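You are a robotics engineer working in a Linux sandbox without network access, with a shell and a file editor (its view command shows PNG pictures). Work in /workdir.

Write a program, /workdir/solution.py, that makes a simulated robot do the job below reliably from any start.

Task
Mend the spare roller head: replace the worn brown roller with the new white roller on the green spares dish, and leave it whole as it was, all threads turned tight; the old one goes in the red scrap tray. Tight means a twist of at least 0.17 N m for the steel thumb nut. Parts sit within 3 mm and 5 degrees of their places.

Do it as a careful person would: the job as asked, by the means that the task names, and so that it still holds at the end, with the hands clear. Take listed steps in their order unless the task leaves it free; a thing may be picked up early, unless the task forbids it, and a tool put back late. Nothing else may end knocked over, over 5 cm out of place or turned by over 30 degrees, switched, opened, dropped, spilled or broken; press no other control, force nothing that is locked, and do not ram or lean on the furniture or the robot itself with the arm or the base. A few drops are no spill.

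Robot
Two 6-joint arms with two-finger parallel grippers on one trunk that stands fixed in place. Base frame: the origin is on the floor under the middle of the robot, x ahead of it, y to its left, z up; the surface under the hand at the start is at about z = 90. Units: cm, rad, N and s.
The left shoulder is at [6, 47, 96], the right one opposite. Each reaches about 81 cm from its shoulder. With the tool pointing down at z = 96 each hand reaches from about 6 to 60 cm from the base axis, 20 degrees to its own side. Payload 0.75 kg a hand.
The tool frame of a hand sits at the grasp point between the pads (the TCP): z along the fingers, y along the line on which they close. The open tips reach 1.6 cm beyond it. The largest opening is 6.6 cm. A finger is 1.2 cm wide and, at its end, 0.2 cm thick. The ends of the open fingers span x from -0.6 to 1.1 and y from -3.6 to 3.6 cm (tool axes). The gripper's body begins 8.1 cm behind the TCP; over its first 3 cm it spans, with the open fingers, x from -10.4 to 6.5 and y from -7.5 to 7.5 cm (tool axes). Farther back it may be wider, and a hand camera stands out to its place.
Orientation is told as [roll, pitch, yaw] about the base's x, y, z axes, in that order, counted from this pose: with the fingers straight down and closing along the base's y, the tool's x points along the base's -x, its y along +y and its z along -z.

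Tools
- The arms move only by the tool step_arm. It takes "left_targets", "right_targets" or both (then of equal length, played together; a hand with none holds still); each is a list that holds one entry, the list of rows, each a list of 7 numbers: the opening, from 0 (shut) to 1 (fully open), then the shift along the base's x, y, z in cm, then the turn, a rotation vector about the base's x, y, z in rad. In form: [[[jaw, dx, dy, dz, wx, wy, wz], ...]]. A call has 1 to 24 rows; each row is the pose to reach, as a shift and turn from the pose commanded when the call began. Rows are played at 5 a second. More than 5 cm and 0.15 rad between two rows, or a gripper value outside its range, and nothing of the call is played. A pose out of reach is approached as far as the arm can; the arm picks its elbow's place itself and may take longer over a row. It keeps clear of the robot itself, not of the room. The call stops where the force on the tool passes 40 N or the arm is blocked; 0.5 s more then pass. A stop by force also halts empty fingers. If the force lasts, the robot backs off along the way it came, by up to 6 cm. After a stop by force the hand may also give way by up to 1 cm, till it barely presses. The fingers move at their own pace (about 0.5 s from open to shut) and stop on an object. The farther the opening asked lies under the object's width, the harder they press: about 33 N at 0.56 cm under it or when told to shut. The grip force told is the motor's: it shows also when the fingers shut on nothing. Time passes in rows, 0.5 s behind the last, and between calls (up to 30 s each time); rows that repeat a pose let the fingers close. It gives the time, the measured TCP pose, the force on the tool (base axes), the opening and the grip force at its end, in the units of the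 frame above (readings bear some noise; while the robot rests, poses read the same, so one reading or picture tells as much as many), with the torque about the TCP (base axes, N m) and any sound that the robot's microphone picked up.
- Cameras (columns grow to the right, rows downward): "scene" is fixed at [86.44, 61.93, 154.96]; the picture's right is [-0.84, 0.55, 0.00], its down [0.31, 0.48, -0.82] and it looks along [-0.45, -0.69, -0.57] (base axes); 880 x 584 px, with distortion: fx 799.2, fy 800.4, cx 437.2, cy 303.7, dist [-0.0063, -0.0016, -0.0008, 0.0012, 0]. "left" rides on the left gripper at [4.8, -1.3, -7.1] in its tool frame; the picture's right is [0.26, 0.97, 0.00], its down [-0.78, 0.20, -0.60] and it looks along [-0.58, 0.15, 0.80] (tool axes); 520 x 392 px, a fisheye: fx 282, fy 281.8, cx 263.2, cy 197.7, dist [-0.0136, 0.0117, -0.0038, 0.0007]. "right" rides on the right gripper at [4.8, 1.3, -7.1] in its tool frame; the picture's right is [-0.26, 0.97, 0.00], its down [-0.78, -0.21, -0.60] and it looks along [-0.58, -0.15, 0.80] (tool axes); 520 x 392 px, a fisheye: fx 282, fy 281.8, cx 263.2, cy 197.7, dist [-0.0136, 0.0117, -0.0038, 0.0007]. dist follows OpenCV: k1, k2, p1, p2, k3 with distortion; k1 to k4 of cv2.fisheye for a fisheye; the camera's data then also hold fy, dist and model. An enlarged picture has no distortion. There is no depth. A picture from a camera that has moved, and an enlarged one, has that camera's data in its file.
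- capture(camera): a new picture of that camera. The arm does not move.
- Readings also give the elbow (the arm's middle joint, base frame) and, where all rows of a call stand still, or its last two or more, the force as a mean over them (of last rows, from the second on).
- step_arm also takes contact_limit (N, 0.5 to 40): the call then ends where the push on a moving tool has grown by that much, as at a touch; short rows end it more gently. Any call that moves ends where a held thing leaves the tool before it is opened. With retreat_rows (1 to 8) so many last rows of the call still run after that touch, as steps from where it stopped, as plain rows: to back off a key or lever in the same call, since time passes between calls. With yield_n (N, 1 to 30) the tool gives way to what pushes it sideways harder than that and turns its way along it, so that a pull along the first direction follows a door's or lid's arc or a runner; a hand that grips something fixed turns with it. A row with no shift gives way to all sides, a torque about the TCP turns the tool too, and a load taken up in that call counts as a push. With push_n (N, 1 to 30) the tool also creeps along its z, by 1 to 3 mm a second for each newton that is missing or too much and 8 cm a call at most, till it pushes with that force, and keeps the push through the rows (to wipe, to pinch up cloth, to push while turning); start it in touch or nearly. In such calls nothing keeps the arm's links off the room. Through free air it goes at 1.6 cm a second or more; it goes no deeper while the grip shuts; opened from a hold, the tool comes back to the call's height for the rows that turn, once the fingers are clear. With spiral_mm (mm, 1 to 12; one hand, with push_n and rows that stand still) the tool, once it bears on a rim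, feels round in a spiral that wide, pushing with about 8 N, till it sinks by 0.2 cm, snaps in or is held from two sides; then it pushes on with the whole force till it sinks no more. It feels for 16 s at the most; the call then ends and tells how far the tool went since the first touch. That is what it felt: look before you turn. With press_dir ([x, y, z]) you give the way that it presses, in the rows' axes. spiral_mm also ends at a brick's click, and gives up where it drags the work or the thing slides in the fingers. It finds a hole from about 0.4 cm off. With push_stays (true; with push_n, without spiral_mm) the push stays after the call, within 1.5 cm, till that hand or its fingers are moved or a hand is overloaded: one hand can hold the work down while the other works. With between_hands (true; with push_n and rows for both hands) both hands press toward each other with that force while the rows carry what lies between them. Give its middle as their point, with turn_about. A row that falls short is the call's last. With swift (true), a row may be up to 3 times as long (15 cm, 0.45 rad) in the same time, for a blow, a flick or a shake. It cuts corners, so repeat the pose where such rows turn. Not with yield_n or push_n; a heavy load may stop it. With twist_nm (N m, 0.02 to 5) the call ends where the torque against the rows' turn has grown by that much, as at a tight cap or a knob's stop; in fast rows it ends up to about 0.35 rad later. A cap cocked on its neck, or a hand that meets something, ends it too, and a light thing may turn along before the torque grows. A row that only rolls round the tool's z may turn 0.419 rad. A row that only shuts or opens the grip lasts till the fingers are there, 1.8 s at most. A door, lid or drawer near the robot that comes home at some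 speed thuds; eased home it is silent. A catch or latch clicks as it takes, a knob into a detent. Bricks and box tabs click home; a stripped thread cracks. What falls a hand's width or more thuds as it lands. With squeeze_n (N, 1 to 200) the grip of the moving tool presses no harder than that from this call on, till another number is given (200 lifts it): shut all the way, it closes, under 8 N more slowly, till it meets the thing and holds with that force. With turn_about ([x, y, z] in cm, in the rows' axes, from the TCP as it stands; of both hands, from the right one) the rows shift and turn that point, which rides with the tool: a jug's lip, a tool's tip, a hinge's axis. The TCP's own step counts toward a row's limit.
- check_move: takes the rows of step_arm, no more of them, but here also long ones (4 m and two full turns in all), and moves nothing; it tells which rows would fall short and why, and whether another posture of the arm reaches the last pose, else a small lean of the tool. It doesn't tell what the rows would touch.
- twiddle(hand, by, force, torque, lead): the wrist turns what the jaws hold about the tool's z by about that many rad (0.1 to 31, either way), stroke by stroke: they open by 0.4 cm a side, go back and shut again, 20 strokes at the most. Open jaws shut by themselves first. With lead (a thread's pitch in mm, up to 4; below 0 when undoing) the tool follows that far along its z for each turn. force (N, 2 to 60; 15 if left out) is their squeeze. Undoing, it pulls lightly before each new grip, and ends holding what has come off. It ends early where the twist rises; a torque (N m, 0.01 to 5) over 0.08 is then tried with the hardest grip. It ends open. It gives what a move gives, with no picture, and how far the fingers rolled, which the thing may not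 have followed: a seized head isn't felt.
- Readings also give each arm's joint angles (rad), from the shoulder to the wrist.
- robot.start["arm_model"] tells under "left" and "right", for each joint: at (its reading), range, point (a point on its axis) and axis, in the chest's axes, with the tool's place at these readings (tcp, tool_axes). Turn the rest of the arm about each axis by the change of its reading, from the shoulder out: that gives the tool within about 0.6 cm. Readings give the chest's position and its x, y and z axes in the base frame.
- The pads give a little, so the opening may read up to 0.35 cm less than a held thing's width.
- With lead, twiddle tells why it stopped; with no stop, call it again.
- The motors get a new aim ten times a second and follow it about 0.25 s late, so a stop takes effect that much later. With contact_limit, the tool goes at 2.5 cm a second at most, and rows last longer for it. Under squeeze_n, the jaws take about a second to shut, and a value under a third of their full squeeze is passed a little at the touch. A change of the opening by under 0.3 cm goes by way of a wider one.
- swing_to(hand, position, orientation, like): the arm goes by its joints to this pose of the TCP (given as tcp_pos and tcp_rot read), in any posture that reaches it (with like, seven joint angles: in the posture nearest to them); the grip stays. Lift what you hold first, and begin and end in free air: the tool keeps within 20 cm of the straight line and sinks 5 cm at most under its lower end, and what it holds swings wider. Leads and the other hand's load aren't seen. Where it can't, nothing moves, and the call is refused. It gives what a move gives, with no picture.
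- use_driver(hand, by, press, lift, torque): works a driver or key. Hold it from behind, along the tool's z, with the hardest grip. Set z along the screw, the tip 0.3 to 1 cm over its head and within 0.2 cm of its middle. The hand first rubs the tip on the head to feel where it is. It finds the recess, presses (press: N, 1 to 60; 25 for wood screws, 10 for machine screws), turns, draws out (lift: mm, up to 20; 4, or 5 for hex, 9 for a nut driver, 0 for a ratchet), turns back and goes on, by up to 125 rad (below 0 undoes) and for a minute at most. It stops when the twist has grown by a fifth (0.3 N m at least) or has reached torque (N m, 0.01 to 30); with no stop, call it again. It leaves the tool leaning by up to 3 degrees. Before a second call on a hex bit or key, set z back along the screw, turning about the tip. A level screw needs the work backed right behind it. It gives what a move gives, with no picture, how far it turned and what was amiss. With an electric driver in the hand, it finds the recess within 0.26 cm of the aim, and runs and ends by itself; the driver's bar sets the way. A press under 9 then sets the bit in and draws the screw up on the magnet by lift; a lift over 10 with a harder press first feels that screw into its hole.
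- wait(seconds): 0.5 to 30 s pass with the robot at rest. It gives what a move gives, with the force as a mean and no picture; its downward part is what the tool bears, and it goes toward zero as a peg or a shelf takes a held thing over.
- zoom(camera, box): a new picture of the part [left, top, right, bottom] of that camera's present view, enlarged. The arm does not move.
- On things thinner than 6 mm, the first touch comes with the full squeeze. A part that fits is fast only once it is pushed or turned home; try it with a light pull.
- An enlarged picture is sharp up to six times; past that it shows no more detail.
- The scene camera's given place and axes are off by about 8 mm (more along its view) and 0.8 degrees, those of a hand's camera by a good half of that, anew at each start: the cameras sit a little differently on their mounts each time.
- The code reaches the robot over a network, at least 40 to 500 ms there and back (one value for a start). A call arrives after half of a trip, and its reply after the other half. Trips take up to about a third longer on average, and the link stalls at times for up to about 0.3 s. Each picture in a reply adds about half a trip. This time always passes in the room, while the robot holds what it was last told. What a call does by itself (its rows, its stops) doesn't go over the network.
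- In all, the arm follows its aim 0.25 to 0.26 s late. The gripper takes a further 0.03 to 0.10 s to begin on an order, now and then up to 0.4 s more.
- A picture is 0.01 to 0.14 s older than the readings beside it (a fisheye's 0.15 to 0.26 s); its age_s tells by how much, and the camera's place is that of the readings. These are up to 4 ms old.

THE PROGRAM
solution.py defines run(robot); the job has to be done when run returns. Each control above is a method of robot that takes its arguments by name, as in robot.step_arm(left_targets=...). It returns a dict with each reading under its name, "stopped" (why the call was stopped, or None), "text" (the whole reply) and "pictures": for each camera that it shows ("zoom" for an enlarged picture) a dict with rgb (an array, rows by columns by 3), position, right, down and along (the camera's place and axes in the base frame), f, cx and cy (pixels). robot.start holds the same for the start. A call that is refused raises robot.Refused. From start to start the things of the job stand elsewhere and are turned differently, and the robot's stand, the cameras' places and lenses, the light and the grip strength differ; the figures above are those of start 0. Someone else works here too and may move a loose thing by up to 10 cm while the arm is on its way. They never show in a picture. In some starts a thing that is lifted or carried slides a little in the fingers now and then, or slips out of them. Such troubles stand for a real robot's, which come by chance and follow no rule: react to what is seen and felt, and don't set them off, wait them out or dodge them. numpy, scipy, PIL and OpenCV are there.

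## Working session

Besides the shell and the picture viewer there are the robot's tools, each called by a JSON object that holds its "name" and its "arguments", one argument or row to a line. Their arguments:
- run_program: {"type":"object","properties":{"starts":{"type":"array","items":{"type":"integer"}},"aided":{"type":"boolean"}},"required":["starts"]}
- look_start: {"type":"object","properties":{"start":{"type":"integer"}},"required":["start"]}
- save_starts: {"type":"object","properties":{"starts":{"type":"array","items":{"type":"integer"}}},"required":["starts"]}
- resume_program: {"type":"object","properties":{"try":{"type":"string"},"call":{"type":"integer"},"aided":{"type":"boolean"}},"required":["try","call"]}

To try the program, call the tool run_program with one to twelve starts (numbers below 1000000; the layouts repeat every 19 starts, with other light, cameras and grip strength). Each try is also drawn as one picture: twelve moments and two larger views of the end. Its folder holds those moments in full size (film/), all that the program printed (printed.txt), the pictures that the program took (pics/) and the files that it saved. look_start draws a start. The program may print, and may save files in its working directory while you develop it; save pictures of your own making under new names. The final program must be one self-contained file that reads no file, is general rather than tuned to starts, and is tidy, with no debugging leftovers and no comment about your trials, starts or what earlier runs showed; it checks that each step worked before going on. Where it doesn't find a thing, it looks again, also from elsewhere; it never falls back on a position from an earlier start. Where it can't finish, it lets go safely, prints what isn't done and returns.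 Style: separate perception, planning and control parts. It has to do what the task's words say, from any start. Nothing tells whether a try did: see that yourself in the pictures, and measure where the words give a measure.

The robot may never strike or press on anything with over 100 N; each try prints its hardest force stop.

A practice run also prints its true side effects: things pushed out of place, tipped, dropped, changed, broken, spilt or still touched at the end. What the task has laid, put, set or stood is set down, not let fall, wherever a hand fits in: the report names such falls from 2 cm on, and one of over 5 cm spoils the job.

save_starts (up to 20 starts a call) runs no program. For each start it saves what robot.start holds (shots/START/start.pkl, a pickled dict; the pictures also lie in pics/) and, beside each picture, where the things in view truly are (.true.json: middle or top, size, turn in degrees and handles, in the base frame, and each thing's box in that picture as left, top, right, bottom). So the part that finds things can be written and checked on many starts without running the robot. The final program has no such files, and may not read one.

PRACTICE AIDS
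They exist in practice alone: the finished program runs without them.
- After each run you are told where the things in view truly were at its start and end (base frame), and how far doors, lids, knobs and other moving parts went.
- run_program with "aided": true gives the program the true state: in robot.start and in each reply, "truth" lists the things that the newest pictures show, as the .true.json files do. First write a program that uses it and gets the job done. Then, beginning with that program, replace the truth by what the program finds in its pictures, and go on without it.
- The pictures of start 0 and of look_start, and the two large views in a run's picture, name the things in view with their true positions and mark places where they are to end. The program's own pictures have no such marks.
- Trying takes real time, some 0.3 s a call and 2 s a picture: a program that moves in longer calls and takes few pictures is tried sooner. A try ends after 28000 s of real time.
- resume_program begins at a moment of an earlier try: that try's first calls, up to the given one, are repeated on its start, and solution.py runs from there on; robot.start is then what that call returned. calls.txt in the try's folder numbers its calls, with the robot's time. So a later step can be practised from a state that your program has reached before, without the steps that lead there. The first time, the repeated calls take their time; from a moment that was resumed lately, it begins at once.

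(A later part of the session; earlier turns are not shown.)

{"name": "run_program", "arguments": {
  "starts": [101,102,103,104,105,106,107,108,109,110,111,112]
}}

```text
start 101: the program ran to its end; ended at 833 s after 419 calls; force stops 0; side effects: none; picture: runs/046_start101/film.png
truly, at the start (base frame, cm): white roller middle [53.4, 11.9, 91.1], turned 167.0 degrees; white roller middle [44.1, 8.2, 94.7], turned -90.0 degrees; white roller middle [44.1, 11.8, 94.7], turned -90.0 degrees; black rotor plate middle [43.0, 10.0, 96.8], turned -90.0 degrees; clear head cover middle [43.0, 10.0, 97.0], turned -90.0 degrees; steel thumb nut middle [43.0, 15.2, 98.2], turned -90.0 degrees; steel thumb nut middle [43.0, 4.8, 98.2], turned -90.0 degrees; red scrap tray top [49.3, -10.1, 90.4], turned -101.0 degrees; green spares dish middle [39.6, -6.2, 90.4], turned -84.0 degrees; spare roller head middle [43.0, 10.0, 94.2], turned -90.0 degrees; red scrap tray middle [49.3, -10.1, 91.2], turned -101.0 degrees; pump plug middle [55.7, -37.7, 107.0], turned -90.0 degrees
truly, at the end (base frame, cm): white roller middle [40.8, 10.0, 94.7], turned -134.0 degrees; white roller middle [43.8, 8.2, 94.7], turned -91.0 degrees; white roller middle [43.9, 11.8, 94.7], turned -91.0 degrees; black rotor plate middle [42.8, 10.0, 96.8], turned -91.0 degrees; clear head cover middle [42.7, 9.9, 97.0], turned -91.0 degrees; steel thumb nut middle [42.9, 15.2, 98.2], turned 123.0 degrees; steel thumb nut middle [42.8, 4.8, 98.2], turned 169.0 degrees; worn brown roller middle [48.7, -9.3, 91.5], turned 178.0 degrees; red scrap tray top [49.3, -10.1, 90.4], turned -101.0 degrees; pump plug middle [55.7, -37.7, 107.0], turned -90.0 degrees; spare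 roller head middle [42.8, 10.0, 94.2], turned -91.0 degrees; green spares dish middle [39.6, -6.2, 90.4], turned -84.0 degrees; red scrap tray middle [49.3, -10.1, 91.2], turned -101.0 degrees
A thumb nut is tight: the wrist read a twist of 0.32 N m.
A thumb nut is tight: the wrist read a twist of 0.45 N m.
The roller head is mended.

start 102: the program ran to its end; ended at 776 s after 418 calls; force stops 0; side effects: none; picture: runs/046_start102/film.png
truly, at the start (base frame, cm): white roller middle [33.4, -13.2, 91.1], turned 141.0 degrees; white roller middle [39.1, 3.2, 94.7], turned -90.0 degrees; white roller middle [39.1, 6.8, 94.7], turned -90.0 degrees; black rotor plate middle [38.0, 5.0, 96.8], turned -90.0 degrees; clear head cover middle [38.0, 5.0, 97.0], turned -90.0 degrees; steel thumb nut middle [38.0, 10.2, 98.2], turned -90.0 degrees; steel thumb nut middle [38.0, -0.2, 98.2], turned -90.0 degrees; worn brown roller middle [35.9, 5.0, 94.7], turned -90.0 degrees; red scrap tray top [44.3, -7.6, 90.4], turned 171.0 degrees; spare roller head middle [38.0, 5.0, 94.2], turned -90.0 degrees; green spares dish middle [34.5, -7.5, 90.4], turned -90.0 degrees; red scrap tray middle [44.3, -7.6, 91.2], turned 171.0 degrees; pump plug middle [50.7, -42.7, 107.0], turned -90.0 degrees; laptop memory module middle [63.6, -0.7, 90.5], turned 72.0 degrees; memory module middle [65.1, 1.0, 90.2], turned -99.0 degrees
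truly, at the end (base frame, cm): white roller middle [35.9, 5.0, 94.7], turned 124.0 degrees; white roller middle [38.9, 3.1, 94.7], turned -90.0 degrees; white roller middle [39.0, 6.7, 94.7], turned -90.0 degrees; black rotor plate middle [37.9, 4.9, 96.8], turned -91.0 degrees; clear head cover middle [38.0, 4.9, 97.0], turned -91.0 degrees; steel thumb nut middle [38.0, 10.2, 98.2], turned 114.0 degrees; steel thumb nut middle [37.9, -0.2, 98.2], turned -149.0 degrees; worn brown roller middle [44.5, -7.9, 91.5], turned -45.0 degrees; red scrap tray top [44.3, -7.6, 90.4], turned 171.0 degrees; pump plug middle [50.7, -42.7, 107.0], turned -90.0 degrees; green spares dish middle [34.5, -7.5, 90.4], turned -90.0 degrees; spare roller head middle [37.9, 5.0, 94.2], turned -90.0 degrees; red scrap tray middle [44.3, -7.6, 91.2], turned 171.0 degrees
A thumb nut is tight: the wrist read a twist of 0.35 N m.
A thumb nut is tight: the wrist read a twist of 0.39 N m.
The roller head is mended.

start 103: the program ran to its end; ended at 939 s after 522 calls; force stops 0; side effects: none; picture: runs/046_start103/film.png
truly, at the start (base frame, cm): white roller middle [56.1, 19.2, 91.1], turned -111.0 degrees; white roller middle [44.1, 11.8, 94.7], turned -90.0 degrees; black rotor plate middle [43.0, 10.0, 96.8], turned -90.0 degrees; clear head cover middle [43.0, 10.0, 97.0], turned -90.0 degrees; steel thumb nut middle [43.0, 15.2, 98.2], turned -90.0 degrees; steel thumb nut middle [43.0, 4.8, 98.2], turned -90.0 degrees; worn brown roller middle [40.9, 10.0, 94.7], turned -90.0 degrees; red scrap tray top [42.8, -13.9, 90.4], turned -55.0 degrees; red scrap tray middle [42.8, -13.9, 91.2], turned -55.0 degrees; spare roller head middle [43.0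, 10.0, 94.2], turned -90.0 degrees; green spares dish middle [44.0, -2.1, 90.4], turned -90.0 degrees; pump plug middle [55.7, -37.7, 107.0], turned -90.0 degrees
truly, at the end (base frame, cm): white roller middle [40.8, 10.1, 94.7], turned -110.0 degrees; white roller middle [43.9, 8.3, 94.7], turned -90.0 degrees; white roller middle [43.9, 11.9, 94.7], turned -90.0 degrees; black rotor plate middle [42.9, 10.1, 96.8], turned -90.0 degrees; clear head cover middle [42.8, 10.0, 97.0], turned -90.0 degrees; steel thumb nut middle [42.9, 15.3, 98.2], turned 129.0 degrees; steel thumb nut middle [42.9, 4.9, 98.2], turned 27.0 degrees; worn brown roller middle [43.4, -13.2, 91.5], turned 162.0 degrees; red scrap tray top [42.8, -13.9, 90.4], turned -55.0 degrees; pump plug middle [55.7, -37.7, 107.0], turned -90.0 degrees; red scrap tray middle [42.8, -13.9, 91.2], turned -55.0 degrees; spare roller head middle [42.9, 10.1, 94.2], turned -90.0 degrees; green spares dish middle [44.0, -2.1, 90.4], turned -90.0 degrees
Setback: the left arm was stopped in row 12 (left hand): the held thing left the tool; the commanded pose is now the measured one.
A thumb nut is tight: the wrist read a twist of 0.32 N m.
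A thumb nut is tight: the wrist read a twist of 0.39 N m.
The roller head is mended.

start 104: the program ran to its end; ended at 878 s after 440 calls; force stops 0; side effects: none; picture: runs/046_start104/film.png
truly, at the start (base frame, cm): white roller middle [42.6, 24.7, 91.1], turned -114.0 degrees; white roller middle [49.1, 16.8, 94.7], turned -90.0 degrees; black rotor plate middle [48.0, 15.0, 96.8], turned -90.0 degrees; clear head cover middle [48.0, 15.0, 97.0], turned -90.0 degrees; steel thumb nut middle [48.0, 20.2, 98.2], turned -90.0 degrees; steel thumb nut middle [48.0, 9.8, 98.2], turned -90.0 degrees; worn brown roller middle [45.9, 15.0, 94.7], turned -90.0 degrees; red scrap tray top [49.9, -11.2, 90.4], turned -110.0 degrees; spare roller head middle [48.0, 15.0, 94.2], turned -90.0 degrees; pump plug middle [60.7, -32.7, 107.0], turned -90.0 degrees; green spares dish middle [46.5, 3.3, 90.4], turned -97.0 degrees; red scrap tray middle [49.9, -11.2, 91.2], turned -110.0 degrees
truly, at the end (base frame, cm): white roller middle [45.8, 15.0, 94.7], turned -97.0 degrees; white roller middle [48.9, 13.2, 94.7], turned -90.0 degrees; white roller middle [48.9, 16.9, 94.7], turned -89.0 degrees; black rotor plate middle [47.9, 15.0, 96.8], turned -89.0 degrees; clear head cover middle [47.8, 15.0, 97.0], turned -89.0 degrees; steel thumb nut middle [47.8, 20.2, 98.2], turned 142.0 degrees; steel thumb nut middle [47.9, 9.8, 98.2], turned -149.0 degrees; worn brown roller middle [50.7, -10.7, 91.5], turned 165.0 degrees; red scrap tray top [49.9, -11.2, 90.4], turned -110.0 degrees; pump plug middle [60.7, -32.7, 107.0], turned -90.0 degrees; spare roller head middle [47.9, 15.0, 94.2], turned -89.0 degrees; red scrap tray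 middle [49.9, -11.2, 91.2], turned -110.0 degrees; green spares dish middle [46.5, 3.3, 90.4], turned -97.0 degrees
Setback: the rotor plate is not where it was.
A thumb nut is tight: the wrist read a twist of 0.39 N m.
A thumb nut is tight: the wrist read a twist of 0.34 N m.
The roller head is mended.

start 105: the program ran to its end; ended at 800 s after 407 calls; force stops 0; side effects: none; picture: runs/046_start105/film.png
truly, at the start (base frame, cm): white roller middle [48.5, 3.3, 91.1], turned 56.0 degrees; white roller middle [34.1, 3.2, 94.7], turned -90.0 degrees; white roller middle [34.1, 6.8, 94.7], turned -90.0 degrees; black rotor plate middle [33.0, 5.0, 96.8], turned -90.0 degrees; clear head cover middle [33.0, 5.0, 97.0], turned -90.0 degrees; steel thumb nut middle [33.0, 10.2, 98.2], turned -90.0 degrees; steel thumb nut middle [33.0, -0.2, 98.2], turned -90.0 degrees; worn brown roller middle [30.9, 5.0, 94.7], turned -90.0 degrees; red scrap tray top [42.1, -9.5, 90.4], turned -101.0 degrees; green spares dish middle [27.7, -12.0, 90.4], turned -89.0 degrees; spare roller head middle [33.0, 5.0, 94.2], turned -90.0 degrees; red scrap tray middle [42.1, -9.5, 91.2], turned -101.0 degrees; pump plug middle [45.7, -42.7, 107.0], turned -90.0 degrees; laptop memory module middle [58.6, -0.7, 90.5], turned 72.0 degrees; memory module middle [60.1, 1.0, 90.2], turned -99.0 degrees; memory module middle [63.3, 3.7, 90.1], turned -99.0 degrees
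truly, at the end (base frame, cm): white roller middle [30.9, 5.0, 94.7], turned 69.0 degrees; white roller middle [34.0, 3.2, 94.7], turned -90.0 degrees; white roller middle [34.0, 6.8, 94.7], turned -90.0 degrees; black rotor plate middle [33.0, 5.0, 96.8], turned -90.0 degrees; clear head cover middle [32.9, 5.1, 97.0], turned -89.0 degrees; steel thumb nut middle [33.0, 10.2, 98.2], turned 125.0 degrees; steel thumb nut middle [33.0, -0.2, 98.2], turned 146.0 degrees; worn brown roller middle [42.0, -9.8, 91.5], turned -132.0 degrees; red scrap tray top [42.1, -9.5, 90.4], turned -101.0 degrees; pump plug middle [45.7, -42.7, 107.0], turned -90.0 degrees; green spares dish middle [27.7, -12.0, 90.4], turned -89.0 degrees; spare roller head middle [33.0, 5.0, 94.2], turned -90.0 degrees; red scrap tray middle [42.1, -9.5, 91.2], turned -101.0 degrees; memory module middle [62.9, 32.2, 91.9], turned -116.0 degrees; memory module middle [63.8, 29.1, 93.3], turned -116.0 degrees; memory module middle [63.5, 31.0, 91.9], turned -116.0 degrees
A thumb nut is tight: the wrist read a twist of 0.33 N m.
A thumb nut is tight: the wrist read a twist of 0.43 N m.
The roller head is mended.

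start 106: the program ran to its end; ended at 846 s after 467 calls; force stops 0; side effects: none; picture: runs/046_start106/film.png
truly, at the start (base frame, cm): white roller middle [59.6, 25.3, 91.1], turned -25.0 degrees; white roller middle [49.1, 13.2, 94.7], turned -90.0 degrees; white roller middle [49.1, 16.8, 94.7], turned -90.0 degrees; black rotor plate middle [48.0, 15.0, 96.8], turned -90.0 degrees; clear head cover middle [48.0, 15.0, 97.0], turned -90.0 degrees; steel thumb nut middle [48.0, 20.2, 98.2], turned -90.0 degrees; steel thumb nut middle [48.0, 9.8, 98.2], turned -90.0 degrees; worn brown roller middle [45.9, 15.0, 94.7], turned -90.0 degrees; red scrap tray top [52.5, -10.4, 90.4], turned -64.0 degrees; spare roller head middle [48.0, 15.0, 94.2], turned -90.0 degrees; pump plug middle [60.7, -32.7, 107.0], turned -90.0 degrees; green spares dish middle [53.1, 1.5, 90.4], turned -111.0 degrees
truly, at the end (base frame, cm): white roller middle [46.0, 14.9, 94.7], turned -8.0 degrees; white roller middle [49.1, 13.2, 94.7], turned -89.0 degrees; white roller middle [49.1, 16.8, 94.7], turned -89.0 degrees; black rotor plate middle [48.1, 15.0, 96.8], turned -90.0 degrees; clear head cover middle [48.1, 15.0, 97.0], turned -89.0 degrees; steel thumb nut middle [48.0, 20.2, 98.2], turned 172.0 degrees; steel thumb nut middle [48.1, 9.8, 98.2], turned -154.0 degrees; worn brown roller middle [53.1, -10.1, 91.5], turned -151.0 degrees; red scrap tray top [52.6, -10.4, 90.4], turned -64.0 degrees; pump plug middle [60.7, -32.7, 107.0], turned -90.0 degrees; spare roller head middle [48.0, 15.0, 94.2], turned -89.0 degrees; red scrap tray middle [52.6, -10.4, 91.2], turned -64.0 degrees
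Setback: the rotor plate is not where it was.
A thumb nut is tight: the wrist read a twist of 0.37 N m.
A thumb nut is tight: the wrist read a twist of 0.37 N m.
The roller head is mended.

start 107: the program ran to its end; ended at 823 s after 393 calls; force stops 0; side effects: none; picture: runs/046_start107/film.png
truly, at the start (base frame, cm): white roller middle [39.0, 33.5, 91.1], turned 112.0 degrees; black rotor plate middle [43.0, 20.0, 96.8], turned -90.0 degrees; clear head cover middle [43.0, 20.0, 97.0], turned -90.0 degrees; steel thumb nut middle [43.0, 25.2, 98.2], turned -90.0 degrees; steel thumb nut middle [43.0, 14.8, 98.2], turned -90.0 degrees; worn brown roller middle [40.9, 20.0, 94.7], turned -90.0 degrees; red scrap tray top [44.8, -3.7, 90.4], turned -106.0 degrees; spare roller head middle [43.0, 20.0, 94.2], turned -90.0 degrees; pump plug middle [55.7, -27.7, 107.0], turned -90.0 degrees; green spares dish middle [46.8, 7.3, 90.4], turned -63.0 degrees
truly, at the end (base frame, cm): white roller middle [40.8, 20.0, 94.7], turned 129.0 degrees; white roller middle [43.9, 18.2, 94.7], turned -90.0 degrees; black rotor plate middle [42.9, 20.0, 96.8], turned -91.0 degrees; clear head cover middle [42.9, 19.9, 97.0], turned -90.0 degrees; steel thumb nut middle [43.0, 25.2, 98.2], turned 114.0 degrees; steel thumb nut middle [42.9, 14.8, 98.2], turned 121.0 degrees; worn brown roller middle [44.8, -3.9, 91.5], turned -121.0 degrees; red scrap tray top [44.8, -3.7, 90.4], turned -106.0 degrees; pump plug middle [55.7, -27.7, 107.0], turned -90.0 degrees; spare roller head middle [42.9, 20.0, 94.2], turned -90.0 degrees; green spares dish middle [46.8, 7.3, 90.4], turned -63.0 degrees; red scrap tray middle [44.8, -3.7, 91.2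], turned -106.0 degrees
truly, parts that move: white tube clamp turns from 0 (shut) to 60 (open) degrees: -0 at the start, -0 to -0 on the way, -0 at the end; right reagent cupboard door turns from 0 (shut) to 108 (open) degrees: 0 at the start, 0 to 0 on the way, 0 at the end
A thumb nut is tight: the wrist read a twist of 0.38 N m.
Setback: the thumb nut is not where it was.
A thumb nut is tight: the wrist read a twist of 0.38 N m.
The roller head is mended.

start 108: the program ran to its end; ended at 804 s after 404 calls; force stops 0; side effects: none; picture: runs/046_start108/film.png
truly, at the start (base frame, cm): white roller middle [35.1, -0.3, 91.1], turned -5.0 degrees; white roller middle [39.1, 8.2, 94.7], turned -90.0 degrees; white roller middle [39.1, 11.8, 94.7], turned -90.0 degrees; black rotor plate middle [38.0, 10.0, 96.8], turned -90.0 degrees; clear head cover middle [38.0, 10.0, 97.0], turned -90.0 degrees; steel thumb nut middle [38.0, 15.2, 98.2], turned -90.0 degrees; steel thumb nut middle [38.0, 4.8, 98.2], turned -90.0 degrees; worn brown roller middle [35.9, 10.0, 94.7], turned -90.0 degrees; red scrap tray top [43.3, -12.4, 90.4], turned -75.0 degrees; green spares dish middle [33.3, -7.0, 90.4], turned -89.0 degrees; spare roller head middle [38.0, 10.0, 94.2], turned -90.0 degrees; red scrap tray middle [43.3, -12.4, 91.2], turned -75.0 degrees; pump plug middle [50.7, -37.7, 107.0], turned -90.0 degrees; laptop memory module middle [63.6, 4.3, 90.5], turned 72.0 degrees
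truly, at the end (base frame, cm): white roller middle [35.9, 9.9, 94.7], turned -49.0 degrees; white roller middle [39.1, 8.1, 94.7], turned -90.0 degrees; white roller middle [39.1, 11.8, 94.7], turned -90.0 degrees; black rotor plate middle [38.0, 9.9, 96.8], turned -91.0 degrees; clear head cover middle [38.1, 9.9, 97.0], turned -90.0 degrees; steel thumb nut middle [38.1, 15.1, 98.2], turned 128.0 degrees; steel thumb nut middle [38.0, 4.7, 98.2], turned 153.0 degrees; worn brown roller middle [44.1, -12.3, 91.5], turned -166.0 degrees; red scrap tray top [43.3, -12.4, 90.4], turned -75.0 degrees; pump plug middle [50.7, -37.7, 107.0], turned -90.0 degrees; spare roller head middle [38.0, 9.9, 94.2], turned -90.0 degrees; red scrap tray middle [43.3, -12.4, 91.2], turned -75.0 degrees; green spares dish middle [33.3, -7.0, 90.4], turned -89.0 degrees
A thumb nut is tight: the wrist read a twist of 0.47 N m.
A thumb nut is tight: the wrist read a twist of 0.41 N m.
The roller head is mended.

start 109: the program ran to its end; ended at 856 s after 416 calls; force stops 0; side effects: none; picture: runs/046_start109/film.png
truly, at the start (base frame, cm): white roller middle [39.1, 1.8, 91.1], turned -67.0 degrees; black rotor plate middle [43.0, 15.0, 96.8], turned -90.0 degrees; clear head cover middle [43.0, 15.0, 97.0], turned -90.0 degrees; steel thumb nut middle [43.0, 20.2, 98.2], turned -90.0 degrees; steel thumb nut middle [43.0, 9.8, 98.2], turned -90.0 degrees; worn brown roller middle [40.9, 15.0, 94.7], turned -90.0 degrees; red scrap tray top [40.6, -10.5, 90.4], turned -95.0 degrees; spare roller head middle [43.0, 15.0, 94.2], turned -90.0 degrees; red scrap tray middle [40.6, -10.5, 91.2], turned -95.0 degrees; green spares dish middle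 [47.3, 0.1, 90.4], turned -85.0 degrees; pump plug middle [55.7, -32.7, 107.0], turned -90.0 degrees; laptop memory module middle [68.6, 9.3, 90.5], turned 72.0 degrees
truly, at the end (base frame, cm): white roller middle [41.0, 15.0, 94.7], turned -38.0 degrees; white roller middle [44.1, 13.2, 94.7], turned -91.0 degrees; black rotor plate middle [43.1, 15.0, 96.8], turned -91.0 degrees; clear head cover middle [43.1, 14.9, 97.0], turned -91.0 degrees; steel thumb nut middle [43.1, 20.2, 98.2], turned 116.0 degrees; steel thumb nut middle [43.0, 9.8, 98.2], turned 105.0 degrees; worn brown roller middle [39.9, -10.9, 91.5], turned -149.0 degrees; red scrap tray top [40.7, -10.5, 90.4], turned -95.0 degrees; pump plug middle [55.7, -32.7, 107.0], turned -90.0 degrees; spare roller head middle [43.1, 15.0, 94.2], turned -91.0 degrees; red scrap tray middle [40.7, -10.5, 91.2], turned -95.0 degrees
Setback: the thumb nut is not where it was.
A thumb nut is tight: the wrist read a twist of 0.46 N m.
A thumb nut is tight: the wrist read a twist of 0.41 N m.
The roller head is mended.

start 110: the program ran to its end; ended at 770 s after 393 calls; force stops 0; side effects: none; picture: runs/046_start110/film.png
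truly, at the start (base frame, cm): white roller middle [47.3, 8.2, 91.1], turned 112.0 degrees; black rotor plate middle [33.0, 15.0, 96.8], turned -90.0 degrees; clear head cover middle [33.0, 15.0, 97.0], turned -90.0 degrees; steel thumb nut middle [33.0, 20.2, 98.2], turned -90.0 degrees; steel thumb nut middle [33.0, 9.8, 98.2], turned -90.0 degrees; worn brown roller middle [30.9, 15.0, 94.7], turned -90.0 degrees; red scrap tray top [42.8, -1.3, 90.4], turned -66.0 degrees; pump plug middle [45.7, -32.7, 107.0], turned -90.0 degrees; spare roller head middle [33.0, 15.0, 94.2], turned -90.0 degrees; green spares dish middle [32.5, -2.0, 90.4], turned -99.0 degrees; red scrap tray middle [42.8, -1.3, 91.2], turned -66.0 degrees; memory module middle [63.8, 39.1, 93.3], turned -116.0 degrees; flow cell middle [66.8, 27.2, 94.3], turned -112.0 degrees; laptop memory module middle [58.6, 9.3, 90.5], turned 72.0 degrees; memory module middle [62.9, 42.2, 91.9], turned -116.0 degrees; memory module middle [63.5, 41.0, 91.9], turned -116.0 degrees
truly, at the end (base frame, cm): white roller middle [31.0, 15.0, 94.7], turned 172.0 degrees; white roller middle [34.1, 13.2, 94.7], turned -90.0 degrees; black rotor plate middle [33.1, 15.0, 96.8], turned -90.0 degrees; clear head cover middle [33.0, 14.9, 97.0], turned -89.0 degrees; steel thumb nut middle [33.0, 20.2, 98.2], turned 125.0 degrees; steel thumb nut middle [33.0, 9.8, 98.2], turned 123.0 degrees; worn brown roller middle [42.7, -0.9, 91.5], turned 175.0 degrees; red scrap tray top [42.8, -1.3, 90.4], turned -66.0 degrees; pump plug middle [45.7, -32.7, 107.0], turned -90.0 degrees; spare roller head middle [33.0, 15.0, 94.2], turned -90.0 degrees; green spares dish middle [32.5, -2.0, 90.4], turned -99.0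 degrees; red scrap tray middle [42.8, -1.3, 91.2], turned -66.0 degrees; memory module middle [63.8, 39.1, 93.3], turned -116.0 degrees; memory module middle [62.9, 42.2, 91.9], turned -116.0 degrees; memory module middle [63.5, 41.0, 91.9], turned -116.0 degrees
truly, parts that move: white tube clamp turns from 0 (shut) to 60 (open) degrees: -0 at the start, -0 to -0 on the way, -0 at the end
Setback: the rotor plate is not where it was.
A thumb nut is tight: the wrist read a twist of 0.42 N m.
A thumb nut is tight: the wrist read a twist of 0.45 N m.
The roller head is mended.

start 111: the program ran to its end; ended at 1134 s after 562 calls; force stops 0; side effects: none; picture: runs/046_start111/film.png
truly, at the start (base frame, cm): white roller middle [38.5, -16.6, 91.1], turned 98.0 degrees; white roller middle [39.1, 3.2, 94.7], turned -90.0 degrees; white roller middle [39.1, 6.8, 94.7], turned -90.0 degrees; black rotor plate middle [38.0, 5.0, 96.8], turned -90.0 degrees; clear head cover middle [38.0, 5.0, 97.0], turned -90.0 degrees; steel thumb nut middle [38.0, 10.2, 98.2], turned -90.0 degrees; steel thumb nut middle [38.0, -0.2, 98.2], turned -90.0 degrees; worn brown roller middle [35.9, 5.0, 94.7], turned -90.0 degrees; red scrap tray top [46.1, -20.0, 90.4], turned -101.0 degrees; spare roller head middle [38.0, 5.0, 94.2], turned -90.0 degrees; green spares dish middle [32.8, -7.0, 90.4], turned -84.0 degrees; red scrap tray middle [46.1, -20.0, 91.2], turned -101.0 degrees; pump plug middle [50.7, -42.7, 107.0], turned -90.0 degrees; laptop memory module middle [63.6, -0.7, 90.5], turned 72.0 degrees; memory module middle [65.1, 1.0, 90.2], turned -99.0 degrees
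truly, at the end (base frame, cm): white roller middle [35.7, 4.8, 94.7], turned 81.0 degrees; white roller middle [38.7, 2.8, 94.7], turned -95.0 degrees; white roller middle [38.9, 6.4, 94.7], turned -94.0 degrees; black rotor plate middle [37.8, 4.7, 96.8], turned -94.0 degrees; clear head cover middle [37.8, 4.7, 97.0], turned -95.0 degrees; steel thumb nut middle [38.1, 9.8, 98.2], turned 95.0 degrees; steel thumb nut middle [37.3, -0.6, 98.2], turned -57.0 degrees; worn brown roller middle [45.9, -19.8, 91.5], turned -134.0 degrees; red scrap tray top [46.1, -20.0, 90.4], turned -101.0 degrees; pump plug middle [50.7, -42.7, 107.0], turned -90.0 degrees; red scrap tray middle [46.1, -20.0, 91.2], turned -101.0 degrees; green spares dish middle [32.7, -6.9, 90.4], turned -84.0 degrees; spare roller head middle [37.7, 4.6, 94.2], turned -94.0 degrees
Setback: the fingers missed a thumb nut.
Setback: a thumb nut is not on its stud.
Setback: the rotor plate is not where it was.
Setback: a thumb nut has not caught its thread.
Setback: the right arm was stopped in row 7 (right hand): the held thing left the tool; the commanded pose is now the measured one.
A thumb nut is tight: the wrist read a twist of 0.47 N m.
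A thumb nut is tight: the wrist read a twist of 0.39 N m.
The roller head is mended.

start 112: the program ran to its end; ended at 722 s after 370 calls; force stops 0; side effects: none; picture: runs/046_start112/film.png
truly, at the start (base frame, cm): white roller middle [51.8, 19.2, 91.1], turned 137.0 degrees; white roller middle [39.1, 18.2, 94.7], turned -90.0 degrees; white roller middle [39.1, 21.8, 94.7], turned -90.0 degrees; black rotor plate middle [38.0, 20.0, 96.8], turned -90.0 degrees; clear head cover middle [38.0, 20.0, 97.0], turned -90.0 degrees; steel thumb nut middle [38.0, 25.2, 98.2], turned -90.0 degrees; steel thumb nut middle [38.0, 14.8, 98.2], turned -90.0 degrees; worn brown roller middle [35.9, 20.0, 94.7], turned -90.0 degrees; red scrap tray top [44.9, -3.5, 90.4], turned -58.0 degrees; spare roller head middle [38.0, 20.0, 94.2], turned -90.0 degrees; pump plug middle [50.7, -27.7, 107.0], turned -90.0 degrees; green spares dish middle [33.8, 7.1, 90.4], turned -91.0 degrees; red scrap tray middle [44.9, -3.5, 91.2], turned -58.0 degrees; laptop memory module middle [63.6, 14.3, 90.5], turned 72.0 degrees; memory module middle [65.1, 16.0, 90.2], turned -99.0 degrees; flow cell middle [71.8, 32.2, 94.3], turned -112.0 degrees
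truly, at the end (base frame, cm): white roller middle [36.0, 20.0, 94.7], turned 150.0 degrees; white roller middle [39.1, 18.2, 94.7], turned -90.0 degrees; white roller middle [39.1, 21.8, 94.7], turned -90.0 degrees; black rotor plate middle [38.1, 20.0, 96.8], turned -91.0 degrees; clear head cover middle [38.1, 20.0, 97.0], turned -91.0 degrees; steel thumb nut middle [38.1, 25.2, 98.2], turned 123.0 degrees; steel thumb nut middle [38.0, 14.8, 98.2], turned 137.0 degrees; worn brown roller middle [44.8, -3.7, 91.5], turned -137.0 degrees; red scrap tray top [44.9, -3.5, 90.4], turned -58.0 degrees; pump plug middle [50.7, -27.7, 107.0], turned -90.0 degrees; spare roller head middle [38.1, 20.0, 94.2], turned -90.0 degrees; green spares dish middle [33.8, 7.1, 90.4], turned -91.0 degrees; red scrap tray middle [44.9, -3.5, 91.2], turned -58.0 degrees
A thumb nut is tight: the wrist read a twist of 0.40 N m.
A thumb nut is tight: the wrist read a twist of 0.30 N m.
The roller head is mended.
```

```bash
cd /workdir; cmp solution.py dev/final_046.py && cmp solution.py runs/046_start111/solution.py && echo same
```

```text
same
```

View /workdir/runs/046_start111/film.png

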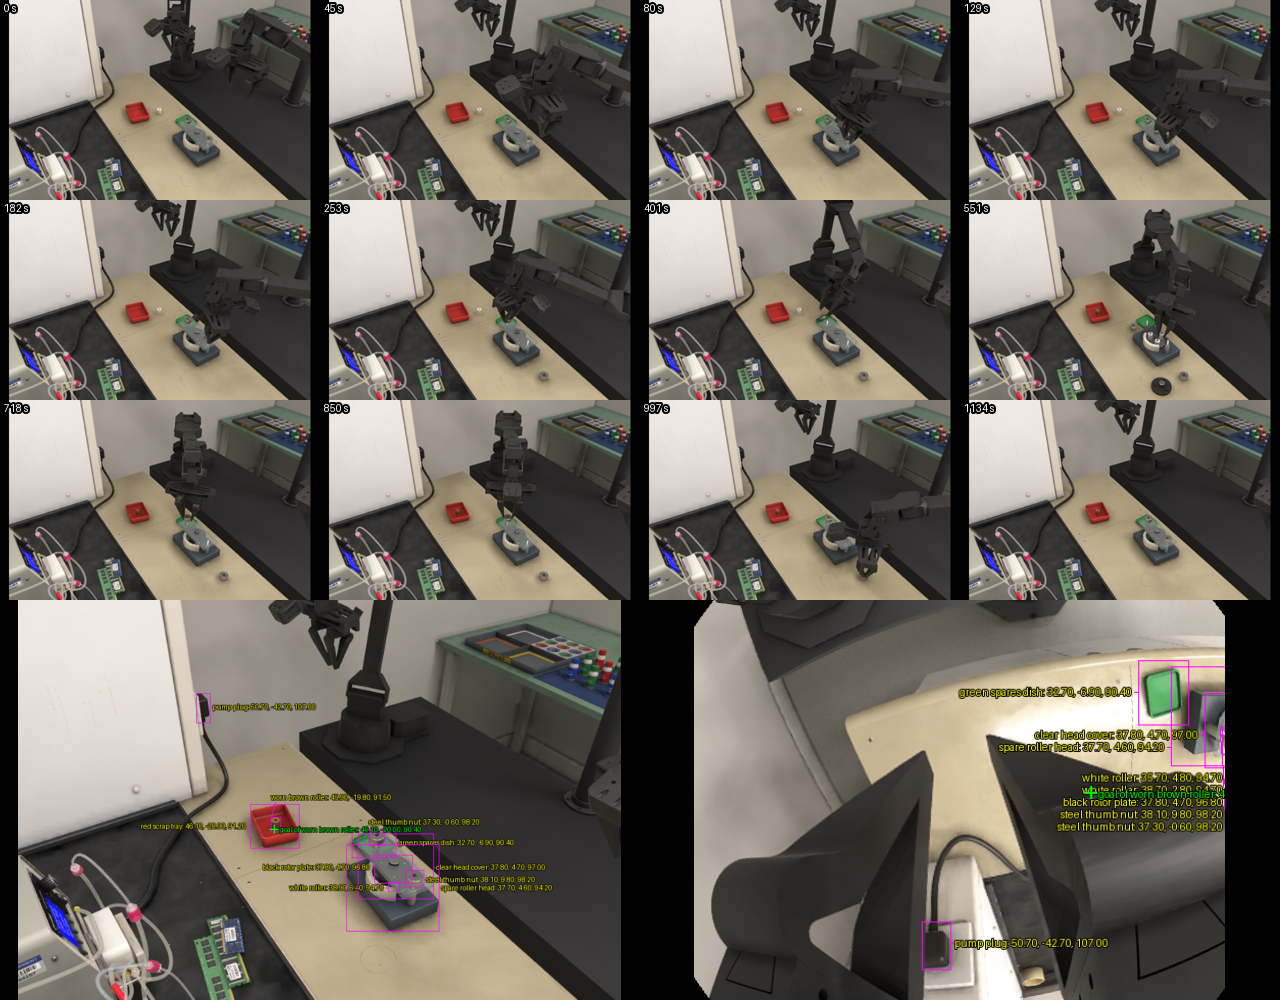

